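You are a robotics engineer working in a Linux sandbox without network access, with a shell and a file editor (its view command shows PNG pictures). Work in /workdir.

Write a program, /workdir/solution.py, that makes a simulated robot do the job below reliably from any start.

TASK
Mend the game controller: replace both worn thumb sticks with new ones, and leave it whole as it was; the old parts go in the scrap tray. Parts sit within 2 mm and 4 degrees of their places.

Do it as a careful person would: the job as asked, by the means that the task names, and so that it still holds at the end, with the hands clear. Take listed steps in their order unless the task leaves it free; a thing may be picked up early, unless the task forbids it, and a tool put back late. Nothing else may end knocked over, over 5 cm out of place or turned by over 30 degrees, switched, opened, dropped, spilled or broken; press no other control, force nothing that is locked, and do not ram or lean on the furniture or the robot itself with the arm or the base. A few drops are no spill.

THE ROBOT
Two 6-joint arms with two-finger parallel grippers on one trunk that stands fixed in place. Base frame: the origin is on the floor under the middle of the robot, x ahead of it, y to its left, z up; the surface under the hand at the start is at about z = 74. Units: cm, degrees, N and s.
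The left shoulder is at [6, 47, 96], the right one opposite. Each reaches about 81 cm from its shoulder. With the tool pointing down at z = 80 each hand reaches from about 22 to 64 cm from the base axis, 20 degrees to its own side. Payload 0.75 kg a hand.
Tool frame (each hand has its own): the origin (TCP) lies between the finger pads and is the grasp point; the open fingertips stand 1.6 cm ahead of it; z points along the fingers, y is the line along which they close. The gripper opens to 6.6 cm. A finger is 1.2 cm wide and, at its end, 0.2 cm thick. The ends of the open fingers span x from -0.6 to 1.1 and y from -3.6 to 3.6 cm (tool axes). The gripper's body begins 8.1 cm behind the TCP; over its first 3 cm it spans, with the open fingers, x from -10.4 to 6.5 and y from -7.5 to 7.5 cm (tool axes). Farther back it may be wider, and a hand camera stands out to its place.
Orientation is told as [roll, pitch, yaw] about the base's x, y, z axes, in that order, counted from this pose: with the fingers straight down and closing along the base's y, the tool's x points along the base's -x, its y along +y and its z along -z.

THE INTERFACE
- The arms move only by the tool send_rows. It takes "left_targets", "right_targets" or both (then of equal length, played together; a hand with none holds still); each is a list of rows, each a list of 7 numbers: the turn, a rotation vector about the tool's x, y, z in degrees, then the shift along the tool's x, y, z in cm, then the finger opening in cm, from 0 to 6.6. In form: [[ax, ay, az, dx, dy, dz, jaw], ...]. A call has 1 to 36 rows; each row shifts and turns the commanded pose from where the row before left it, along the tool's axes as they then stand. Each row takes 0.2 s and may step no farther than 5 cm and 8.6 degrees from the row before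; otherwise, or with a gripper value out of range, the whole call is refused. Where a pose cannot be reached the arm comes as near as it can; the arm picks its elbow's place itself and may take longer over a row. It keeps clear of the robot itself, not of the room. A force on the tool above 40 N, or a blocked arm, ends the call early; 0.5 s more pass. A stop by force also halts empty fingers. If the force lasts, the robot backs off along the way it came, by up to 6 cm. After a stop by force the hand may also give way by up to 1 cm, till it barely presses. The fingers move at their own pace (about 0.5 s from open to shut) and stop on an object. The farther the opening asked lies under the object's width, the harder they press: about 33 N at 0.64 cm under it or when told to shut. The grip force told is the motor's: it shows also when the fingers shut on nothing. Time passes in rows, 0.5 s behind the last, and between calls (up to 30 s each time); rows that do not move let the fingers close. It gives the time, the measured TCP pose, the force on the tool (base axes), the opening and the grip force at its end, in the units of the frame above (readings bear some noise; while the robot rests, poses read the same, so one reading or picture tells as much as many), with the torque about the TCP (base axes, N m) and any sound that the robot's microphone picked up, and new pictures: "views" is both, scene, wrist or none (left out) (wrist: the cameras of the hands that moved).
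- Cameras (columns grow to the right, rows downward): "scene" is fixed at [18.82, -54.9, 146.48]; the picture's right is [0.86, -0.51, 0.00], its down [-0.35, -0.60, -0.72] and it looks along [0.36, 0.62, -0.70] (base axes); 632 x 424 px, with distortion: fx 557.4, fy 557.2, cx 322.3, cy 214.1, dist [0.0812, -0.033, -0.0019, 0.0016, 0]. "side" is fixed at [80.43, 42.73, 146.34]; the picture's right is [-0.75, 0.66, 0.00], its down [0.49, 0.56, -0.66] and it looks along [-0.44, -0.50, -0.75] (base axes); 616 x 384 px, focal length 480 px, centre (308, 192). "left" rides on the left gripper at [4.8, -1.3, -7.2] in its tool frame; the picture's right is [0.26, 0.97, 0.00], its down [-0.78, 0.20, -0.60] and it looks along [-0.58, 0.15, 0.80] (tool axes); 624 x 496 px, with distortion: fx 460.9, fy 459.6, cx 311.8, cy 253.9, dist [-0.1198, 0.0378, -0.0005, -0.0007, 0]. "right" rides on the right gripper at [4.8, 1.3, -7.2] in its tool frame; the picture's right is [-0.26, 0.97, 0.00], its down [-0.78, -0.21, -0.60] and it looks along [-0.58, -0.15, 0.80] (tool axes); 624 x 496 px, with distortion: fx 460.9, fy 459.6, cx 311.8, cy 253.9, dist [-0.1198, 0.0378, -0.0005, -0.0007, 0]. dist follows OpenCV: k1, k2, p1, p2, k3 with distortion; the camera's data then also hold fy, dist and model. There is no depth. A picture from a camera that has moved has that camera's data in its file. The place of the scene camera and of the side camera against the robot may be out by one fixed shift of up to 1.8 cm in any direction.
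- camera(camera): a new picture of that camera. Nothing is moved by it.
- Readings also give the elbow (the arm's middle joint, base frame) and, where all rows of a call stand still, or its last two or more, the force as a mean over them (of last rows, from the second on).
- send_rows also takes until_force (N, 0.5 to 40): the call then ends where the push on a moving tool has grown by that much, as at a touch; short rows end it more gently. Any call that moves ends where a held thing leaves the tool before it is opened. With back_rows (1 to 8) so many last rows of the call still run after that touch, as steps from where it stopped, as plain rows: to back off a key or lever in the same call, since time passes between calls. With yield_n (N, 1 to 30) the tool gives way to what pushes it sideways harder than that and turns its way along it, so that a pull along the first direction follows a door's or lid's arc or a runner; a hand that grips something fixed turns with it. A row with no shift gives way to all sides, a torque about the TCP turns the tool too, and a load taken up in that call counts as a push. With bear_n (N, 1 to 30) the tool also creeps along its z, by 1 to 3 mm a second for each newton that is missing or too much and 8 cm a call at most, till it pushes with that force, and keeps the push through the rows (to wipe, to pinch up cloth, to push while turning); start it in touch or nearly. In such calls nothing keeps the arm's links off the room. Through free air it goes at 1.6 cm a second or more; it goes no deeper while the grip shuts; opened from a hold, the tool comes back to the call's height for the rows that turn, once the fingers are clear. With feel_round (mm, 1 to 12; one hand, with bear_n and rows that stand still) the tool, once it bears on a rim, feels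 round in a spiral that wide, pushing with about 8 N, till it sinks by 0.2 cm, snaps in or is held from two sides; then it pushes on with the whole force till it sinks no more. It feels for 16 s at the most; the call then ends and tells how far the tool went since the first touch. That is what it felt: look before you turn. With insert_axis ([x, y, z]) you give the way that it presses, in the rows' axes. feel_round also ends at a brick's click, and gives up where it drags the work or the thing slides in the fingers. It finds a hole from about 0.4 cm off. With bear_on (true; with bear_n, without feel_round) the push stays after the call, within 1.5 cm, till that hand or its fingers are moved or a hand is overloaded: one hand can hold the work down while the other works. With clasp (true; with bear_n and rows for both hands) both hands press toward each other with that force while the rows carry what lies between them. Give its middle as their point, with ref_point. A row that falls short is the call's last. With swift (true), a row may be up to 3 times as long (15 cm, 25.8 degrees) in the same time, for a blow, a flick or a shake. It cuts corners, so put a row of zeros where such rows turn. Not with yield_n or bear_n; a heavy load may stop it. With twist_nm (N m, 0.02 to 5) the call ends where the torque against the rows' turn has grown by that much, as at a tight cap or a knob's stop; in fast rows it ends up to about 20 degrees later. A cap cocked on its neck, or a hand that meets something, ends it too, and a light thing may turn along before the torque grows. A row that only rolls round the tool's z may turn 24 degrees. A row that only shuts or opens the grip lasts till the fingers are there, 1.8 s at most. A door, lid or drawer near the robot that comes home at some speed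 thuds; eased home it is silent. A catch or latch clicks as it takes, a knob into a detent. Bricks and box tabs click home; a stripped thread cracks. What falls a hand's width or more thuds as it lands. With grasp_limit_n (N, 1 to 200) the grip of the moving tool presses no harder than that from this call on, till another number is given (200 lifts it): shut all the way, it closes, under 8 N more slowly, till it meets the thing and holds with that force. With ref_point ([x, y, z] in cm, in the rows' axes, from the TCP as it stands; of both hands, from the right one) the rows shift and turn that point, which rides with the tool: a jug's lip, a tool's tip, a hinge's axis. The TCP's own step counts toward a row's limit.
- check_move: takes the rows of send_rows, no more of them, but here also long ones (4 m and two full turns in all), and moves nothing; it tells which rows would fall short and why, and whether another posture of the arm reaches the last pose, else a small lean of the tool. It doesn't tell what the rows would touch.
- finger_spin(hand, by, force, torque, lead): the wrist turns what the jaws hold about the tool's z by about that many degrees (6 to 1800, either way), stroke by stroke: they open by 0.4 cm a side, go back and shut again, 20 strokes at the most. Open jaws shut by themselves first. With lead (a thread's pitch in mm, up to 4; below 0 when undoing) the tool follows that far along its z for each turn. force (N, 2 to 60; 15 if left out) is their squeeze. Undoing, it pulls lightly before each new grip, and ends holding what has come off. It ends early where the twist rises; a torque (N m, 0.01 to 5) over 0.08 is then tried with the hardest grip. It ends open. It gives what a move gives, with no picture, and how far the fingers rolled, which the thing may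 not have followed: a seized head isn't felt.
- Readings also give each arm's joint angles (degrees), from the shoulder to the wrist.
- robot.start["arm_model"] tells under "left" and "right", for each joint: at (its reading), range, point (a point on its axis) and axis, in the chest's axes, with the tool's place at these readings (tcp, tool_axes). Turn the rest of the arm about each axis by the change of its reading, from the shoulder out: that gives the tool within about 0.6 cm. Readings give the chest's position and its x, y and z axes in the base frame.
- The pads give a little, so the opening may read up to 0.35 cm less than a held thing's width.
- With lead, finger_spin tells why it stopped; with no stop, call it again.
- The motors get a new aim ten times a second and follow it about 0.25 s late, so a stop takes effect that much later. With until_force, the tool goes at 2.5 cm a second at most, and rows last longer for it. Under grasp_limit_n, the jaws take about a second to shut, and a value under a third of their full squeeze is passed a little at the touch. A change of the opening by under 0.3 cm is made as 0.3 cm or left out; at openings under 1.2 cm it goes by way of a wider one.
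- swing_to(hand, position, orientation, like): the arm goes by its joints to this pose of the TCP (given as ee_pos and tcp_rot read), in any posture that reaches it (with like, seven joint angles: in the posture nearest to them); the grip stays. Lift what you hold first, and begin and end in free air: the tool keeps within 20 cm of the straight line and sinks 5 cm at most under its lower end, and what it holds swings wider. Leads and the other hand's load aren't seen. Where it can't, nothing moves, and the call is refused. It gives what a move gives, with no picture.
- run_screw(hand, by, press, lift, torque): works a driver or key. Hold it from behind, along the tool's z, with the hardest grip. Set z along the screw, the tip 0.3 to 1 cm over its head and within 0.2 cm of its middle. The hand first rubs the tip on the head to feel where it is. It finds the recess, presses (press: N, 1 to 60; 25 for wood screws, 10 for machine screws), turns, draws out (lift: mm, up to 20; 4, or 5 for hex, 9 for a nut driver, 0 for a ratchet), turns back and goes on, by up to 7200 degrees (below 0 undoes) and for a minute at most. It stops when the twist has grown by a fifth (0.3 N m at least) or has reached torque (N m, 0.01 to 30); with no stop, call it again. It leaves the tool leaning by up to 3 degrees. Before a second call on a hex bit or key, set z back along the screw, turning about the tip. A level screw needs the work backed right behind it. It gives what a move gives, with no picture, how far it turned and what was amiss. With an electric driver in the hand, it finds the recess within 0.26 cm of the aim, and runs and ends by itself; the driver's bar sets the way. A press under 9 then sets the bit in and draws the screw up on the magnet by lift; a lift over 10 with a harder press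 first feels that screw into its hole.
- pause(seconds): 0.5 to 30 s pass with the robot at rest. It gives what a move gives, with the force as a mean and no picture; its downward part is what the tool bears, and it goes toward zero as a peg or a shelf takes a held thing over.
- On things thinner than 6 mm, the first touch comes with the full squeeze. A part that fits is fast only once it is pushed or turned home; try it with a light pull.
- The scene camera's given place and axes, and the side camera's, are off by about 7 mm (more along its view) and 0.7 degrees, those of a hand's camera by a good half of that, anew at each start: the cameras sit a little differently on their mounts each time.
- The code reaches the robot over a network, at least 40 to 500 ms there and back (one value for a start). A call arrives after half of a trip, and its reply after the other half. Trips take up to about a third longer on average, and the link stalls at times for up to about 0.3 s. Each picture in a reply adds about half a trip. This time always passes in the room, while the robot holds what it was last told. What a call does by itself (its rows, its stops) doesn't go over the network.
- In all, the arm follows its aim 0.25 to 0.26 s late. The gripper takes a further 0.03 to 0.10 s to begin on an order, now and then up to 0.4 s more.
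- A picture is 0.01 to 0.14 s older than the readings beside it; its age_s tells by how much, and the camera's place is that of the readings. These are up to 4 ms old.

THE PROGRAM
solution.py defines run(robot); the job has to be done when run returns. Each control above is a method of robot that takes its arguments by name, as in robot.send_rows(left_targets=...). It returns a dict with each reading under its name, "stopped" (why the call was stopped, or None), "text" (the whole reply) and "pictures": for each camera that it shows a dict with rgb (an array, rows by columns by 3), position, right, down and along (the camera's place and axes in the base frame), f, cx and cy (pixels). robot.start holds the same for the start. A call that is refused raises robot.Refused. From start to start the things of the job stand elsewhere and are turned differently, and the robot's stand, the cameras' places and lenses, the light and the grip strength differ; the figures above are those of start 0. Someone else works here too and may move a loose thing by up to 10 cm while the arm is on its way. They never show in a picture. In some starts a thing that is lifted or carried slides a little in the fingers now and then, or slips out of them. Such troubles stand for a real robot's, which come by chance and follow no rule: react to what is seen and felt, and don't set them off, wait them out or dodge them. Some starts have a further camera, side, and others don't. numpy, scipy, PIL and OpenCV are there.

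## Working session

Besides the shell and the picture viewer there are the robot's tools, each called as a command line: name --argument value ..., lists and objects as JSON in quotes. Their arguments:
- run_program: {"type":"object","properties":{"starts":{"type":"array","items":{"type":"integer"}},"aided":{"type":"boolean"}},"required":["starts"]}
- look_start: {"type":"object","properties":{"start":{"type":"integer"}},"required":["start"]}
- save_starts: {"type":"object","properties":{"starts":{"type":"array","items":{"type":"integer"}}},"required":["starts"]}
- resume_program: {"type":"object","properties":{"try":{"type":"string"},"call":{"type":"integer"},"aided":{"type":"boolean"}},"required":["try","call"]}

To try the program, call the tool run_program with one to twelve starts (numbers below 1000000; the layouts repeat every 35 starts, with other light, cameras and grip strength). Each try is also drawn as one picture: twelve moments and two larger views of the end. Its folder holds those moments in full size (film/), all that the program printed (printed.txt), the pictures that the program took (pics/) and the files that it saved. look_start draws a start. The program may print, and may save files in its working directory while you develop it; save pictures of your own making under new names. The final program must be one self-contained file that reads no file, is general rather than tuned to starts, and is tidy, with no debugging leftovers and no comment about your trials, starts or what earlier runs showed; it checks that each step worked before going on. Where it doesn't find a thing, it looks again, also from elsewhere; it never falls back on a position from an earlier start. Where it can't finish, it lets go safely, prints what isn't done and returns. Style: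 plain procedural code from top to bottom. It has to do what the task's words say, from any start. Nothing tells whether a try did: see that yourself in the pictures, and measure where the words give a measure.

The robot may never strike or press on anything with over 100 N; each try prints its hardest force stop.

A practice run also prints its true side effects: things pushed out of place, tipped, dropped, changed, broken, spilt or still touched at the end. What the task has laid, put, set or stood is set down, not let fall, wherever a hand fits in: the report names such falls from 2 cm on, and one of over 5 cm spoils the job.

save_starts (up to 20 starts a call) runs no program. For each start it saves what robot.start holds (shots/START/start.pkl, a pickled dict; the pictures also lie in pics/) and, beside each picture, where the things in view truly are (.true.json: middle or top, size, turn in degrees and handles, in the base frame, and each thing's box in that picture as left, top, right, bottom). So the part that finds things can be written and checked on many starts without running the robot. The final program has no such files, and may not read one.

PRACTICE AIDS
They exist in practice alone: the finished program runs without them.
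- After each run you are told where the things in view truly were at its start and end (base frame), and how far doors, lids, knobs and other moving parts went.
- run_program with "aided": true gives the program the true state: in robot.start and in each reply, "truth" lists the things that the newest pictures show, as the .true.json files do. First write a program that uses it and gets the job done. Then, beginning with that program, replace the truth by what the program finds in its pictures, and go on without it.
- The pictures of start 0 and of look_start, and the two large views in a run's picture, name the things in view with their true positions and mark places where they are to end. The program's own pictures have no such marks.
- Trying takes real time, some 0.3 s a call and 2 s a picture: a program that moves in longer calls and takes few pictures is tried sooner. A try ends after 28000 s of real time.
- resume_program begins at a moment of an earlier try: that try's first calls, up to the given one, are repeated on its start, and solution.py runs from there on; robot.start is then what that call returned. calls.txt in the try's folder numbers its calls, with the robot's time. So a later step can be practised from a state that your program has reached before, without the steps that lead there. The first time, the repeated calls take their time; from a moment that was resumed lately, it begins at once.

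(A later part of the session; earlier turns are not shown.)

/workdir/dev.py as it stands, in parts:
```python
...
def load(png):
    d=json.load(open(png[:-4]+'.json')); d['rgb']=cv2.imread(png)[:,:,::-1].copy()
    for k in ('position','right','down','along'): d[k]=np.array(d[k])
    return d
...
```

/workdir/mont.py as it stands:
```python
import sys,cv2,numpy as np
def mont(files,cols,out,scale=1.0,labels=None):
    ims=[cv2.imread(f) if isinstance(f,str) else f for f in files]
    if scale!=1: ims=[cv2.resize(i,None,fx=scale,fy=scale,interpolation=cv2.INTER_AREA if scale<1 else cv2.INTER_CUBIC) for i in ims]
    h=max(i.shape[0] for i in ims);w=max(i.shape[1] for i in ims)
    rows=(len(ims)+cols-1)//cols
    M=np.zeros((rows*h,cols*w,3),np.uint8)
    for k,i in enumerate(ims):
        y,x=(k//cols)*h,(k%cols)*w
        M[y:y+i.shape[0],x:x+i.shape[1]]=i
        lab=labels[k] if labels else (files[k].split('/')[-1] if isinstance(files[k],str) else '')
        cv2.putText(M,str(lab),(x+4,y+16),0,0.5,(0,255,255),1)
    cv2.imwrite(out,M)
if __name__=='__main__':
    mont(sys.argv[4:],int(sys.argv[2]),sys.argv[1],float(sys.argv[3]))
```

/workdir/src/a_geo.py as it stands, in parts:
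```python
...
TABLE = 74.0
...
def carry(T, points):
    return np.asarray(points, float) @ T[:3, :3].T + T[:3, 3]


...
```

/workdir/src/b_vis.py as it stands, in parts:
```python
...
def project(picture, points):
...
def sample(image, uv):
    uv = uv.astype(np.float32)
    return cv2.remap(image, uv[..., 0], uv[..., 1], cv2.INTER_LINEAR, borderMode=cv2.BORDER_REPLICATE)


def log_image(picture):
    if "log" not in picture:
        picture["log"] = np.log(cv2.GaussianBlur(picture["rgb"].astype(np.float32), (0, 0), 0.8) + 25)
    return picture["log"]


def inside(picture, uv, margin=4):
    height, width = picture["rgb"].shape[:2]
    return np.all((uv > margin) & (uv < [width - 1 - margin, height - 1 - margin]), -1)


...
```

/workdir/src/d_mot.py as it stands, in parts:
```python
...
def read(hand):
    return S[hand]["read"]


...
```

run_program --starts '[43,95,59,119,46,90,143,48]' --aided true

```text
start 43: the program ran to its end; ended at 24 s after 15 calls; force stops 0; side effects: none; picture: runs/026_start43/film.png
truly, at the start (base frame, cm): game controller middle [35.2, -8.8, 75.1], turned -101.0 degrees; new thumb stick middle [44.9, 24.3, 75.3], turned -42.0 degrees; new thumb stick middle [44.5, 17.4, 75.3], turned -122.0 degrees; stick retainer middle [37.2, -9.2, 75.7], turned -101.0 degrees; controller faceplate middle [37.5, -9.3, 76.1], turned -101.0 degrees; worn thumb stick middle [37.7, -7.0, 76.6], turned -101.0 degrees; worn thumb stick middle [36.8, -11.5, 76.6], turned -101.0 degrees; scrap top [43.8, -27.0, 74.4], turned -90.0 degrees; scrap tray middle [43.8, -27.0, 75.4], turned -90.0 degrees; flat battery middle [36.8, 36.0, 75.4], turned -90.0 degrees; phone frame middle [27.6, 36.0, 75.4], turned -90.0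 degrees; controller leaflet middle [62.8, 7.4, 87.3], turned -87.0 degrees; large parts rest middle [36.8, 36.0, 74.9], turned -90.0 degrees; phone back shell middle [46.0, 36.0, 75.5], turned -90.0 degrees; cloth tray middle [36.8, -50.0, 75.1], turned -90.0 degrees
truly, at the end (base frame, cm): game controller middle [35.2, -8.8, 75.1], turned -101.0 degrees; new thumb stick middle [44.9, 24.3, 75.3], turned -42.0 degrees; new thumb stick middle [44.5, 17.4, 75.3], turned -122.0 degrees; stick retainer middle [37.2, -9.2, 75.7], turned -101.0 degrees; controller faceplate middle [37.5, -9.3, 76.1], turned -101.0 degrees; worn thumb stick middle [37.7, -7.0, 76.6], turned -101.0 degrees; worn thumb stick middle [36.8, -11.5, 76.6], turned -101.0 degrees; scrap top [43.8, -27.0, 74.4], turned -90.0 degrees; phone frame middle [27.6, 36.0, 75.4], turned -90.0 degrees; flat battery middle [36.8, 36.0, 75.4], turned -90.0 degrees; large parts rest middle [36.8, 36.0, 74.9], turned -90.0 degrees; phone back shell middle [46.0, 36.0, 75.5], turned -90.0 degrees; cloth tray middle [36.8, -50.0, 75.1], turned -90.0 degrees; scrap tray middle [43.8, -27.0, 75.4], turned -90.0 degrees; phone leaflet middle [64.7, 56.5, 87.3], turned -90.0 degrees

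start 95: the program ran to its end; ended at 30 s after 15 calls; force stops 0; side effects: none; picture: runs/026_start95/film.png
truly, at the start (base frame, cm): game controller middle [47.1, 9.8, 75.1], turned -72.0 degrees; new thumb stick middle [69.9, 30.5, 75.3], turned -59.0 degrees; new thumb stick middle [59.4, 6.9, 75.3], turned 117.0 degrees; controller faceplate middle [49.4, 10.5, 76.1], turned -72.0 degrees; worn thumb stick middle [48.4, 12.6, 76.6], turned -72.0 degrees; worn thumb stick middle [49.8, 8.2, 76.6], turned -72.0 degrees; scrap top [58.8, -17.0, 74.4], turned -90.0 degrees; scrap tray middle [58.8, -17.0, 75.4], turned -90.0 degrees; phone frame middle [42.6, 46.0, 75.4], turned -90.0 degrees; flat battery middle [51.8, 46.0, 75.4], turned -90.0 degrees; large parts rest middle [51.8, 46.0, 74.9], turned -90.0 degrees
truly, at the end (base frame, cm): game controller middle [47.1, 9.8, 75.1], turned -72.0 degrees; new thumb stick middle [69.9, 30.5, 75.3], turned -59.0 degrees; new thumb stick middle [59.4, 6.9, 75.3], turned 117.0 degrees; stick retainer middle [49.1, 10.4, 75.7], turned -72.0 degrees; controller faceplate middle [49.4, 10.5, 76.1], turned -72.0 degrees; worn thumb stick middle [48.4, 12.6, 76.6], turned -72.0 degrees; worn thumb stick middle [49.8, 8.2, 76.6], turned -72.0 degrees; scrap top [58.8, -17.0, 74.4], turned -90.0 degrees; cloth tray middle [51.8, -40.0, 75.1], turned -90.0 degrees; flat battery middle [51.8, 46.0, 75.4], turned -90.0 degrees; large parts rest middle [51.8, 46.0, 74.9], turned -90.0 degrees; phone back shell middle [61.0, 46.0, 75.5], turned -90.0 degrees; scrap tray middle [58.8, -17.0, 75.4], turned -90.0 degrees

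start 59: the program ran to its end; ended at 26 s after 15 calls; force stops 0; side effects: none; picture: runs/026_start59/film.png
truly, at the start (base frame, cm): game controller middle [38.7, 10.4, 75.1], turned -127.0 degrees; new thumb stick middle [50.8, 0.0, 75.3], turned -79.0 degrees; new thumb stick middle [51.8, 27.4, 75.3], turned -31.0 degrees; stick retainer middle [40.3, 9.2, 75.7], turned -127.0 degrees; controller faceplate middle [40.6, 9.0, 76.1], turned -127.0 degrees; worn thumb stick middle [41.7, 11.0, 76.6], turned -127.0 degrees; worn thumb stick middle [39.0, 7.3, 76.6], turned -127.0 degrees; scrap top [38.7, -10.4, 74.4], turned 154.0 degrees; flat battery middle [36.8, 41.0, 75.4], turned -90.0 degrees; phone back shell middle [46.0, 41.0, 75.5], turned -90.0 degrees; large parts rest middle [36.8, 41.0, 74.9], turned -90.0 degrees; phone frame middle [27.6, 41.0, 75.4], turned -90.0 degrees; scrap tray middle [38.7, -10.4, 75.4], turned 154.0 degrees
truly, at the end (base frame, cm): game controller middle [38.7, 10.4, 75.1], turned -127.0 degrees; new thumb stick middle [50.8, 0.0, 75.3], turned -79.0 degrees; new thumb stick middle [51.8, 27.4, 75.3], turned -31.0 degrees; stick retainer middle [40.3, 9.2, 75.7], turned -127.0 degrees; controller faceplate middle [40.6, 9.0, 76.1], turned -127.0 degrees; worn thumb stick middle [41.7, 11.0, 76.6], turned -127.0 degrees; worn thumb stick middle [39.0, 7.3, 76.6], turned -127.0 degrees; scrap top [38.7, -10.4, 74.4], turned 154.0 degrees; phone frame middle [27.6, 41.0, 75.4], turned -90.0 degrees; flat battery middle [36.8, 41.0, 75.4], turned -90.0 degrees; large parts rest middle [36.8, 41.0, 74.9], turned -90.0 degrees; cloth tray middle [36.8, -45.0, 75.1], turned -90.0 degrees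; phone back shell middle [46.0, 41.0, 75.5], turned -90.0 degrees; scrap tray middle [38.7, -10.4, 75.4], turned 154.0 degrees

start 119: the program ran to its end; ended at 24 s after 15 calls; force stops 0; side effects: none; picture: runs/026_start119/film.png
truly, at the start (base frame, cm): game controller middle [48.5, 15.0, 75.1], turned -61.0 degrees; new thumb stick middle [56.5, 27.7, 75.3], turned 156.0 degrees; new thumb stick middle [57.7, 32.8, 75.3], turned -177.0 degrees; stick retainer middle [50.4, 16.0, 75.7], turned -61.0 degrees; controller faceplate middle [50.6, 16.1, 76.1], turned -61.0 degrees; worn thumb stick middle [49.2, 18.0, 76.6], turned -61.0 degrees; worn thumb stick middle [51.5, 14.0, 76.6], turned -61.0 degrees; scrap top [58.8, -12.0, 74.4], turned -90.0 degrees; phone frame middle [42.6, 51.0, 75.4], turned -90.0 degrees; flat battery middle [51.8, 51.0, 75.4], turned -90.0 degrees; large parts rest middle [51.8, 51.0, 74.9], turned -90.0 degrees; phone back shell middle [61.0, 51.0, 75.5], turned -90.0 degrees; scrap tray middle [58.8, -12.0, 75.4], turned -90.0 degrees
truly, at the end (base frame, cm): game controller middle [48.5, 15.0, 75.1], turned -61.0 degrees; new thumb stick middle [56.5, 27.7, 75.3], turned 156.0 degrees; new thumb stick middle [57.7, 32.8, 75.3], turned -177.0 degrees; stick retainer middle [50.4, 16.0, 75.7], turned -61.0 degrees; controller faceplate middle [50.6, 16.1, 76.1], turned -61.0 degrees; worn thumb stick middle [49.2, 18.0, 76.6], turned -61.0 degrees; worn thumb stick middle [51.5, 14.0, 76.6], turned -61.0 degrees; scrap top [58.8, -12.0, 74.4], turned -90.0 degrees; phone frame middle [42.6, 51.0, 75.4], turned -90.0 degrees; cloth tray middle [51.8, -35.0, 75.1], turned -90.0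 degrees; flat battery middle [51.8, 51.0, 75.4], turned -90.0 degrees; large parts rest middle [51.8, 51.0, 74.9], turned -90.0 degrees; phone back shell middle [61.0, 51.0, 75.5], turned -90.0 degrees

start 46: the program ran to its end; ended at 26 s after 15 calls; force stops 0; side effects: none; picture: runs/026_start46/film.png
truly, at the start (base frame, cm): game controller middle [35.9, -4.7, 75.1], turned -100.0 degrees; new thumb stick middle [45.1, 15.2, 75.3], turned -111.0 degrees; new thumb stick middle [51.1, -5.4, 75.3], turned -36.0 degrees; stick retainer middle [37.9, -5.0, 75.7], turned -100.0 degrees; controller faceplate middle [38.2, -5.1, 76.1], turned -100.0 degrees; worn thumb stick middle [38.3, -2.8, 76.6], turned -100.0 degrees; worn thumb stick middle [37.5, -7.3, 76.6], turned -100.0 degrees; scrap top [43.8, -22.0, 74.4], turned -90.0 degrees; scrap tray middle [43.8, -22.0, 75.4], turned -90.0 degrees; controller leaflet middle [66.8, -6.4, 87.3], turned -95.0 degrees; cloth tray middle [36.8, -45.0, 75.1], turned -90.0 degrees; flat battery middle [36.8, 41.0, 75.4], turned -90.0 degrees; phone frame middle [27.6, 41.0, 75.4], turned -90.0 degrees; large parts rest middle [36.8, 41.0, 74.9], turned -90.0 degrees; phone back shell middle [46.0, 41.0, 75.5], turned -90.0 degrees
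truly, at the end (base frame, cm): game controller middle [35.9, -4.7, 75.1], turned -100.0 degrees; new thumb stick middle [45.1, 15.2, 75.3], turned -111.0 degrees; new thumb stick middle [51.1, -5.4, 75.3], turned -36.0 degrees; stick retainer middle [37.9, -5.0, 75.7], turned -100.0 degrees; controller faceplate middle [38.2, -5.1, 76.1], turned -100.0 degrees; worn thumb stick middle [38.3, -2.8, 76.6], turned -100.0 degrees; worn thumb stick middle [37.5, -7.3, 76.6], turned -100.0 degrees; scrap top [43.8, -22.0, 74.4], turned -90.0 degrees; phone frame middle [27.6, 41.0, 75.4], turned -90.0 degrees; flat battery middle [36.8, 41.0, 75.4], turned -90.0 degrees; large parts rest middle [36.8, 41.0, 74.9], turned -90.0 degrees; cloth tray middle [36.8, -45.0, 75.1], turned -90.0 degrees; phone back shell middle [46.0, 41.0, 75.5], turned -90.0 degrees; scrap tray middle [43.8, -22.0, 75.4], turned -90.0 degrees

start 90: the program ran to its end; ended at 30 s after 15 calls; force stops 0; side effects: none; picture: runs/026_start90/film.png
truly, at the start (base frame, cm): game controller middle [26.5, 11.6, 75.1], turned -60.0 degrees; new thumb stick middle [39.5, 18.9, 75.3], turned 21.0 degrees; new thumb stick middle [43.9, 4.5, 75.3], turned -117.0 degrees; controller faceplate middle [28.5, 12.8, 76.1], turned -60.0 degrees; worn thumb stick middle [27.1, 14.6, 76.6], turned -60.0 degrees; worn thumb stick middle [29.4, 10.7, 76.6], turned -60.0 degrees; scrap top [43.8, -12.0, 74.4], turned -90.0 degrees; flat battery middle [36.8, 51.0, 75.4], turned -90.0 degrees; phone frame middle [27.6, 51.0, 75.4], turned -90.0 degrees; large parts rest middle [36.8, 51.0, 74.9], turned -90.0 degrees; phone back shell middle [46.0, 51.0, 75.5], turned -90.0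 degrees; scrap tray middle [43.8, -12.0, 75.4], turned -90.0 degrees; controller leaflet middle [68.4, 16.2, 87.3], turned -78.0 degrees
truly, at the end (base frame, cm): game controller middle [26.5, 11.6, 75.1], turned -60.0 degrees; new thumb stick middle [39.5, 18.9, 75.3], turned 21.0 degrees; new thumb stick middle [43.9, 4.5, 75.3], turned -117.0 degrees; stick retainer middle [28.3, 12.6, 75.7], turned -60.0 degrees; controller faceplate middle [28.5, 12.8, 76.1], turned -60.0 degrees; worn thumb stick middle [27.1, 14.6, 76.6], turned -60.0 degrees; worn thumb stick middle [29.4, 10.7, 76.6], turned -60.0 degrees; scrap top [43.8, -12.0, 74.4], turned -90.0 degrees; cloth tray middle [36.8, -35.0, 75.1], turned -90.0 degrees; phone frame middle [27.6, 51.0, 75.4], turned -90.0 degrees; flat battery middle [36.8, 51.0, 75.4], turned -90.0 degrees; large parts rest middle [36.8, 51.0, 74.9], turned -90.0 degrees; phone back shell middle [46.0, 51.0, 75.5], turned -90.0 degrees; scrap tray middle [43.8, -12.0, 75.4], turned -90.0 degrees

start 143: the program ran to its end; ended at 29 s after 15 calls; force stops 0; side effects: none; picture: runs/026_start143/film.png
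truly, at the start (base frame, cm): game controller middle [37.9, -3.3, 75.1], turned -113.0 degrees; new thumb stick middle [46.8, 11.5, 75.3], turned 81.0 degrees; new thumb stick middle [50.0, 18.8, 75.3], turned 73.0 degrees; stick retainer middle [39.8, -4.1, 75.7], turned -113.0 degrees; controller faceplate middle [40.1, -4.2, 76.1], turned -113.0 degrees; worn thumb stick middle [40.7, -2.0, 76.6], turned -113.0 degrees; worn thumb stick middle [38.9, -6.2, 76.6], turned -113.0 degrees; scrap top [55.1, 0.3, 74.4], turned 9.0 degrees; scrap tray middle [55.1, 0.3, 75.4], turned 9.0 degrees; phone frame middle [37.6, 46.0, 75.4], turned -90.0 degrees; cloth tray middle [46.8, -40.0, 75.1], turned -90.0 degrees; flat battery middle [46.8, 46.0, 75.4], turned -90.0 degrees
truly, at the end (base frame, cm): game controller middle [37.9, -3.3, 75.1], turned -113.0 degrees; new thumb stick middle [46.8, 11.5, 75.3], turned 81.0 degrees; new thumb stick middle [50.0, 18.8, 75.3], turned 73.0 degrees; stick retainer middle [39.8, -4.1, 75.7], turned -113.0 degrees; controller faceplate middle [40.1, -4.2, 76.1], turned -113.0 degrees; worn thumb stick middle [40.7, -2.0, 76.6], turned -113.0 degrees; worn thumb stick middle [38.9, -6.2, 76.6], turned -113.0 degrees; scrap top [55.1, 0.3, 74.4], turned 9.0 degrees; phone frame middle [37.6, 46.0, 75.4], turned -90.0 degrees; cloth tray middle [46.8, -40.0, 75.1], turned -90.0 degrees; flat battery middle [46.8, 46.0, 75.4], turned -90.0 degrees; large parts rest middle [46.8, 46.0, 74.9], turned -90.0 degrees; phone back shell middle [56.0, 46.0, 75.5], turned -90.0 degrees

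start 48: the program ran to its end; ended at 25 s after 15 calls; force stops 0; side effects: none; picture: runs/026_start48/film.png
truly, at the start (base frame, cm): game controller middle [52.1, 23.2, 75.1], turned -16.0 degrees; new thumb stick middle [41.1, 5.3, 75.3], turned -42.0 degrees; new thumb stick middle [51.6, 7.2, 75.3], turned 138.0 degrees; stick retainer middle [52.7, 25.3, 75.7], turned -16.0 degrees; controller faceplate middle [52.8, 25.5, 76.1], turned -16.0 degrees; worn thumb stick middle [50.5, 25.9, 76.6], turned -16.0 degrees; worn thumb stick middle [54.9, 24.6, 76.6], turned -16.0 degrees; scrap top [53.8, -12.0, 74.4], turned -90.0 degrees; phone frame middle [37.6, 51.0, 75.4], turned -90.0 degrees; flat battery middle [46.8, 51.0, 75.4], turned -90.0 degrees; large parts rest middle [46.8, 51.0, 74.9], turned -90.0 degrees; cloth tray middle [46.8, -35.0, 75.1], turned -90.0 degrees; phone back shell middle [56.0, 51.0, 75.5], turned -90.0 degrees; four-hole caddy middle [51.5, -95.5, 75.4], turned -90.0 degrees
truly, at the end (base frame, cm): game controller middle [52.1, 23.2, 75.1], turned -16.0 degrees; new thumb stick middle [41.1, 5.3, 75.3], turned -42.0 degrees; new thumb stick middle [51.6, 7.2, 75.3], turned 138.0 degrees; stick retainer middle [52.7, 25.3, 75.7], turned -16.0 degrees; controller faceplate middle [52.8, 25.5, 76.1], turned -16.0 degrees; worn thumb stick middle [50.5, 25.9, 76.6], turned -16.0 degrees; worn thumb stick middle [54.9, 24.6, 76.6], turned -16.0 degrees; scrap top [53.8, -12.0, 74.4], turned -90.0 degrees; phone frame middle [37.6, 51.0, 75.4], turned -90.0 degrees; cloth tray middle [46.8, -35.0, 75.1], turned -90.0 degrees; flat battery middle [46.8, 51.0, 75.4], turned -90.0 degrees;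 large parts rest middle [46.8, 51.0, 74.9], turned -90.0 degrees; phone back shell middle [56.0, 51.0, 75.5], turned -90.0 degrees; scrap tray middle [53.8, -12.0, 75.4], turned -90.0 degrees
```

```bash
cd /workdir && python3 - <<'P'
exec(open('dv.py').read())
ims=[]
for s in (43,95,59,119,143):
    for h,p,G,eye,t in pickle.load(open(f'runs/026_start{s}/survey.pkl','rb')): ims.append(p['rgb'][:,:,::-1].copy())
mont(ims,6,'v/a.png',0.48)
P
```

```text
(no output)
```

View /workdir/v/a.png

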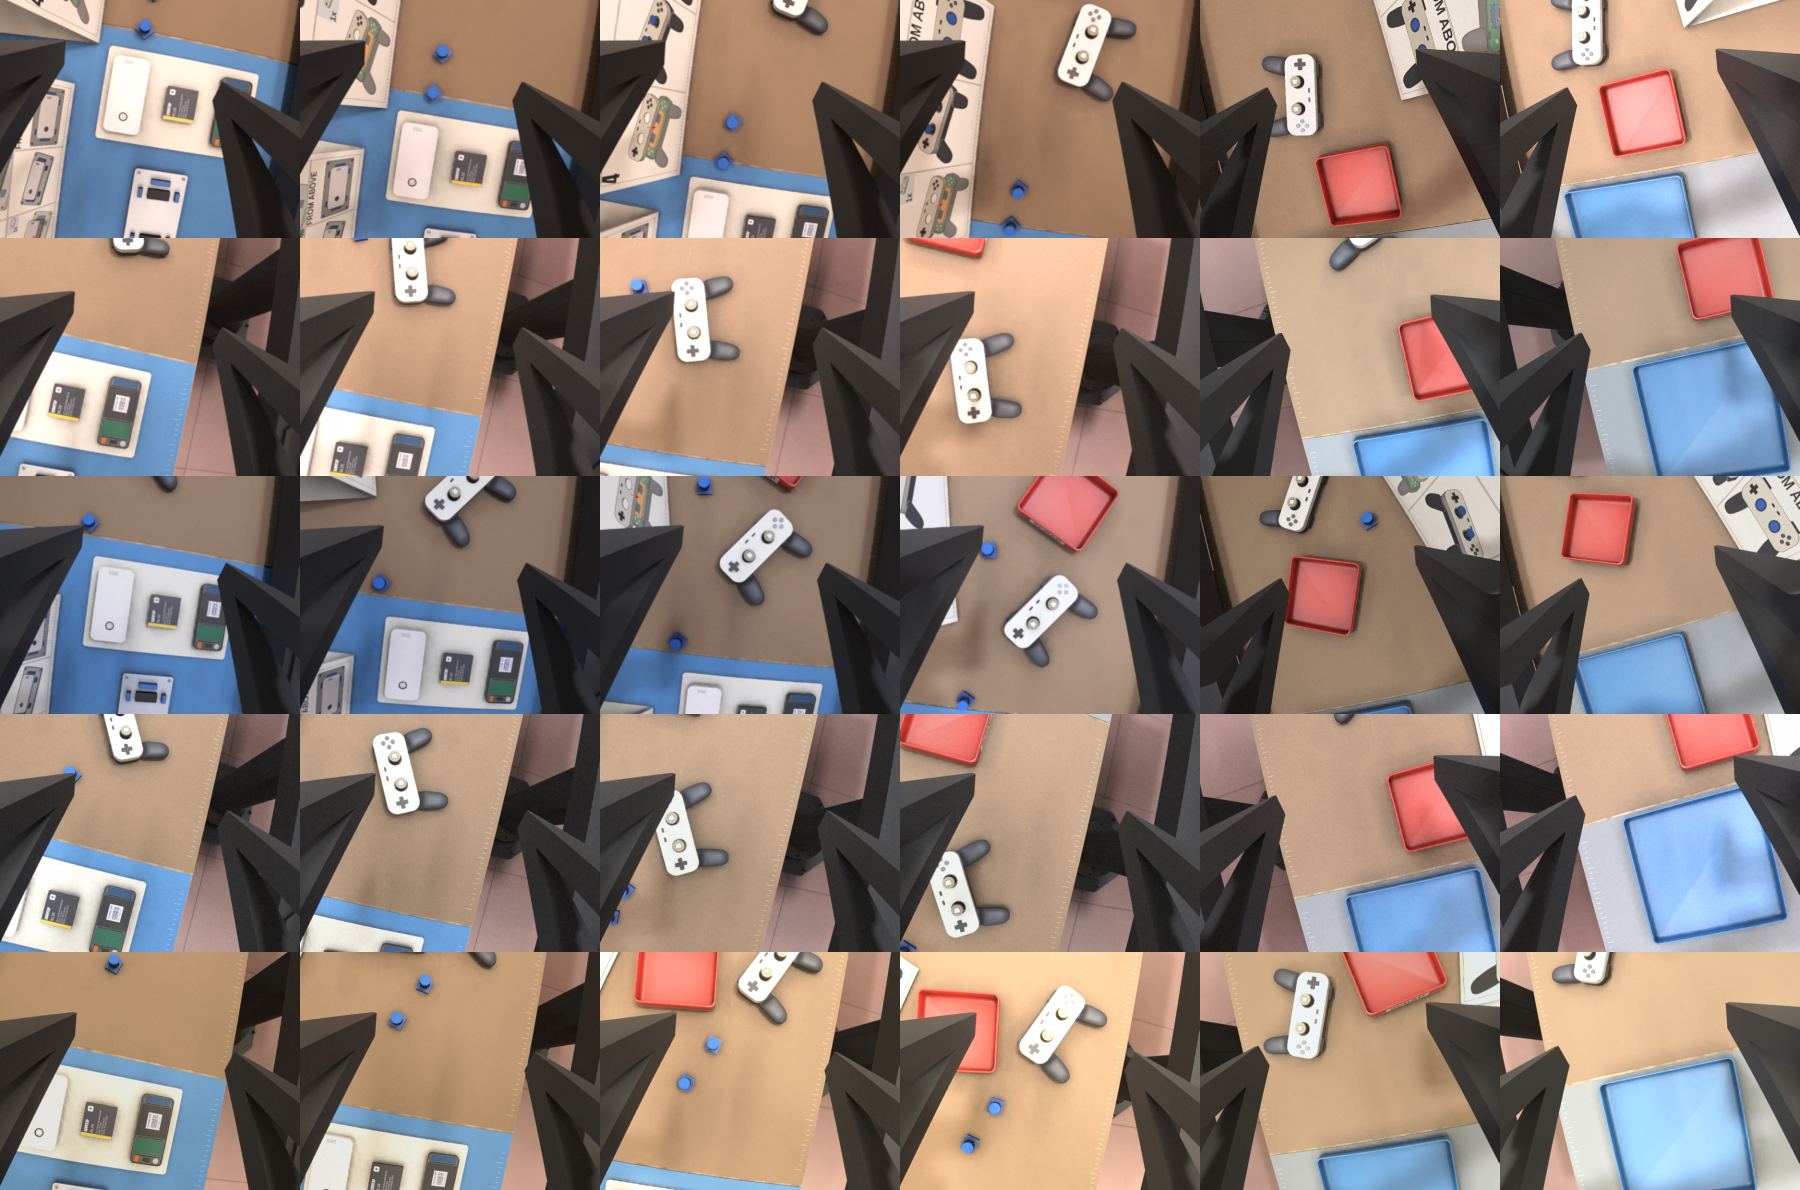

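```bash
cd /workdir && cat > t17.py <<'P'
exec(open('dv.py').read())
GRID=np.stack(np.meshgrid(np.arange(14,80,.25),np.arange(-42,50,.25),[TABLE],indexing='ij'),-1)[:,:,0]
def flat(p,eye,z):
    q=carry(inv(eye),GRID+[0,0,z]);uv=project(p,q);return sample(log_image(p),uv),inside(p,uv)
def ch(c): return np.stack([c[...,0]-c[...,1],c[...,2]-c[...,1],c.mean(-1)],-1)
for f in sorted(glob.glob('runs/026*/survey.pkl')):
    out=[]
    for h,p,G,eye,t in pickle.load(open(f,'rb')):
        c,ok=flat(p,G@eye,0);c=ch(c)
        m=ok&(abs(GRID[...,0]-43)<9)&(abs(GRID[...,1]-2)<22)&(c[...,2]>4.4)
        out.append('%s(%.2f %.2f %.2f %d)'%(h[0],*np.median(c[m],0),m.sum()/16))
    print(f[9:17],*out)
p=pickle.load(open('runs/026_start43/survey.pkl','rb'))
print([ (t['name'],t.get('size')) for t in p[5][4] if 'scrap' in t['name'] or 'leaf' in t['name'] or 'game' in t['name']])
ims=[]
for s,k in ((43,2),(59,1),(143,3),(95,3)):
    h,p,G,eye,t=pickle.load(open(f'runs/026_start{s}/survey.pkl','rb'))[k]
    c=ch(log_image(p));ims+=[cv2.applyColorMap(np.clip(128+c[...,i]*150,0,255).astype(np.uint8),cv2.COLORMAP_TURBO) for i in (0,1)]
mont(ims,4,'v/a.png',0.6)
P
python3 t17.py
```

```text
start119 l(0.14 -0.15 5.26 141) l(0.15 -0.14 5.25 321) l(0.15 -0.15 5.27 518) l(0.15 -0.15 5.24 705) r(0.16 -0.14 5.24 503) r(0.16 -0.14 5.36 261)
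start143 l(0.19 -0.24 5.14 146) l(0.19 -0.24 5.17 325) l(0.19 -0.23 5.25 522) l(0.19 -0.23 5.35 714) r(0.16 -0.20 5.23 495) r(0.16 -0.21 5.40 262)
start43/ l(0.23 -0.21 5.07 131) l(0.23 -0.21 5.05 308) l(0.23 -0.20 5.06 504) l(0.23 -0.20 4.98 705) r(0.19 -0.18 5.09 492) r(0.19 -0.16 5.38 275)
start46/ l(0.15 -0.14 5.15 149) l(0.15 -0.14 5.14 328) l(0.15 -0.14 5.13 525) l(0.14 -0.13 5.11 710) r(0.12 -0.13 5.05 487) r(0.12 -0.12 5.17 253)
start48/ l(0.17 -0.15 5.14 136) l(0.17 -0.15 5.26 317) l(0.16 -0.15 5.44 514) l(0.17 -0.15 5.33 708) r(0.19 -0.16 5.30 492) r(0.19 -0.16 5.24 272)
start59/ l(0.14 -0.11 5.02 132) l(0.14 -0.11 4.95 306) l(0.14 -0.11 4.96 500) l(0.14 -0.10 5.11 710) r(0.16 -0.14 4.97 495) r(0.38 -0.13 5.14 294)
start90/ l(0.17 -0.18 5.03 161) l(0.17 -0.18 5.03 337) l(0.17 -0.17 5.03 532) l(0.17 -0.17 5.10 733) r(0.17 -0.16 5.32 496) r(0.42 -0.08 5.29 269)
start95/ l(0.20 -0.18 5.22 136) l(0.20 -0.18 5.31 320) l(0.20 -0.18 5.32 515) l(0.20 -0.18 5.35 708) r(0.13 -0.14 5.33 515) r(0.13 -0.14 5.24 274)
[('game controller', [14.9, 11.0, 2.1]), ('scrap', [12.4, 12.4]), ('scrap tray', [13.0, 13.0, 2.8]), ('controller leaflet', [42.0, 19.3, 26.5]), ('phone leaflet', [42.0, 19.3, 26.5])]
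```

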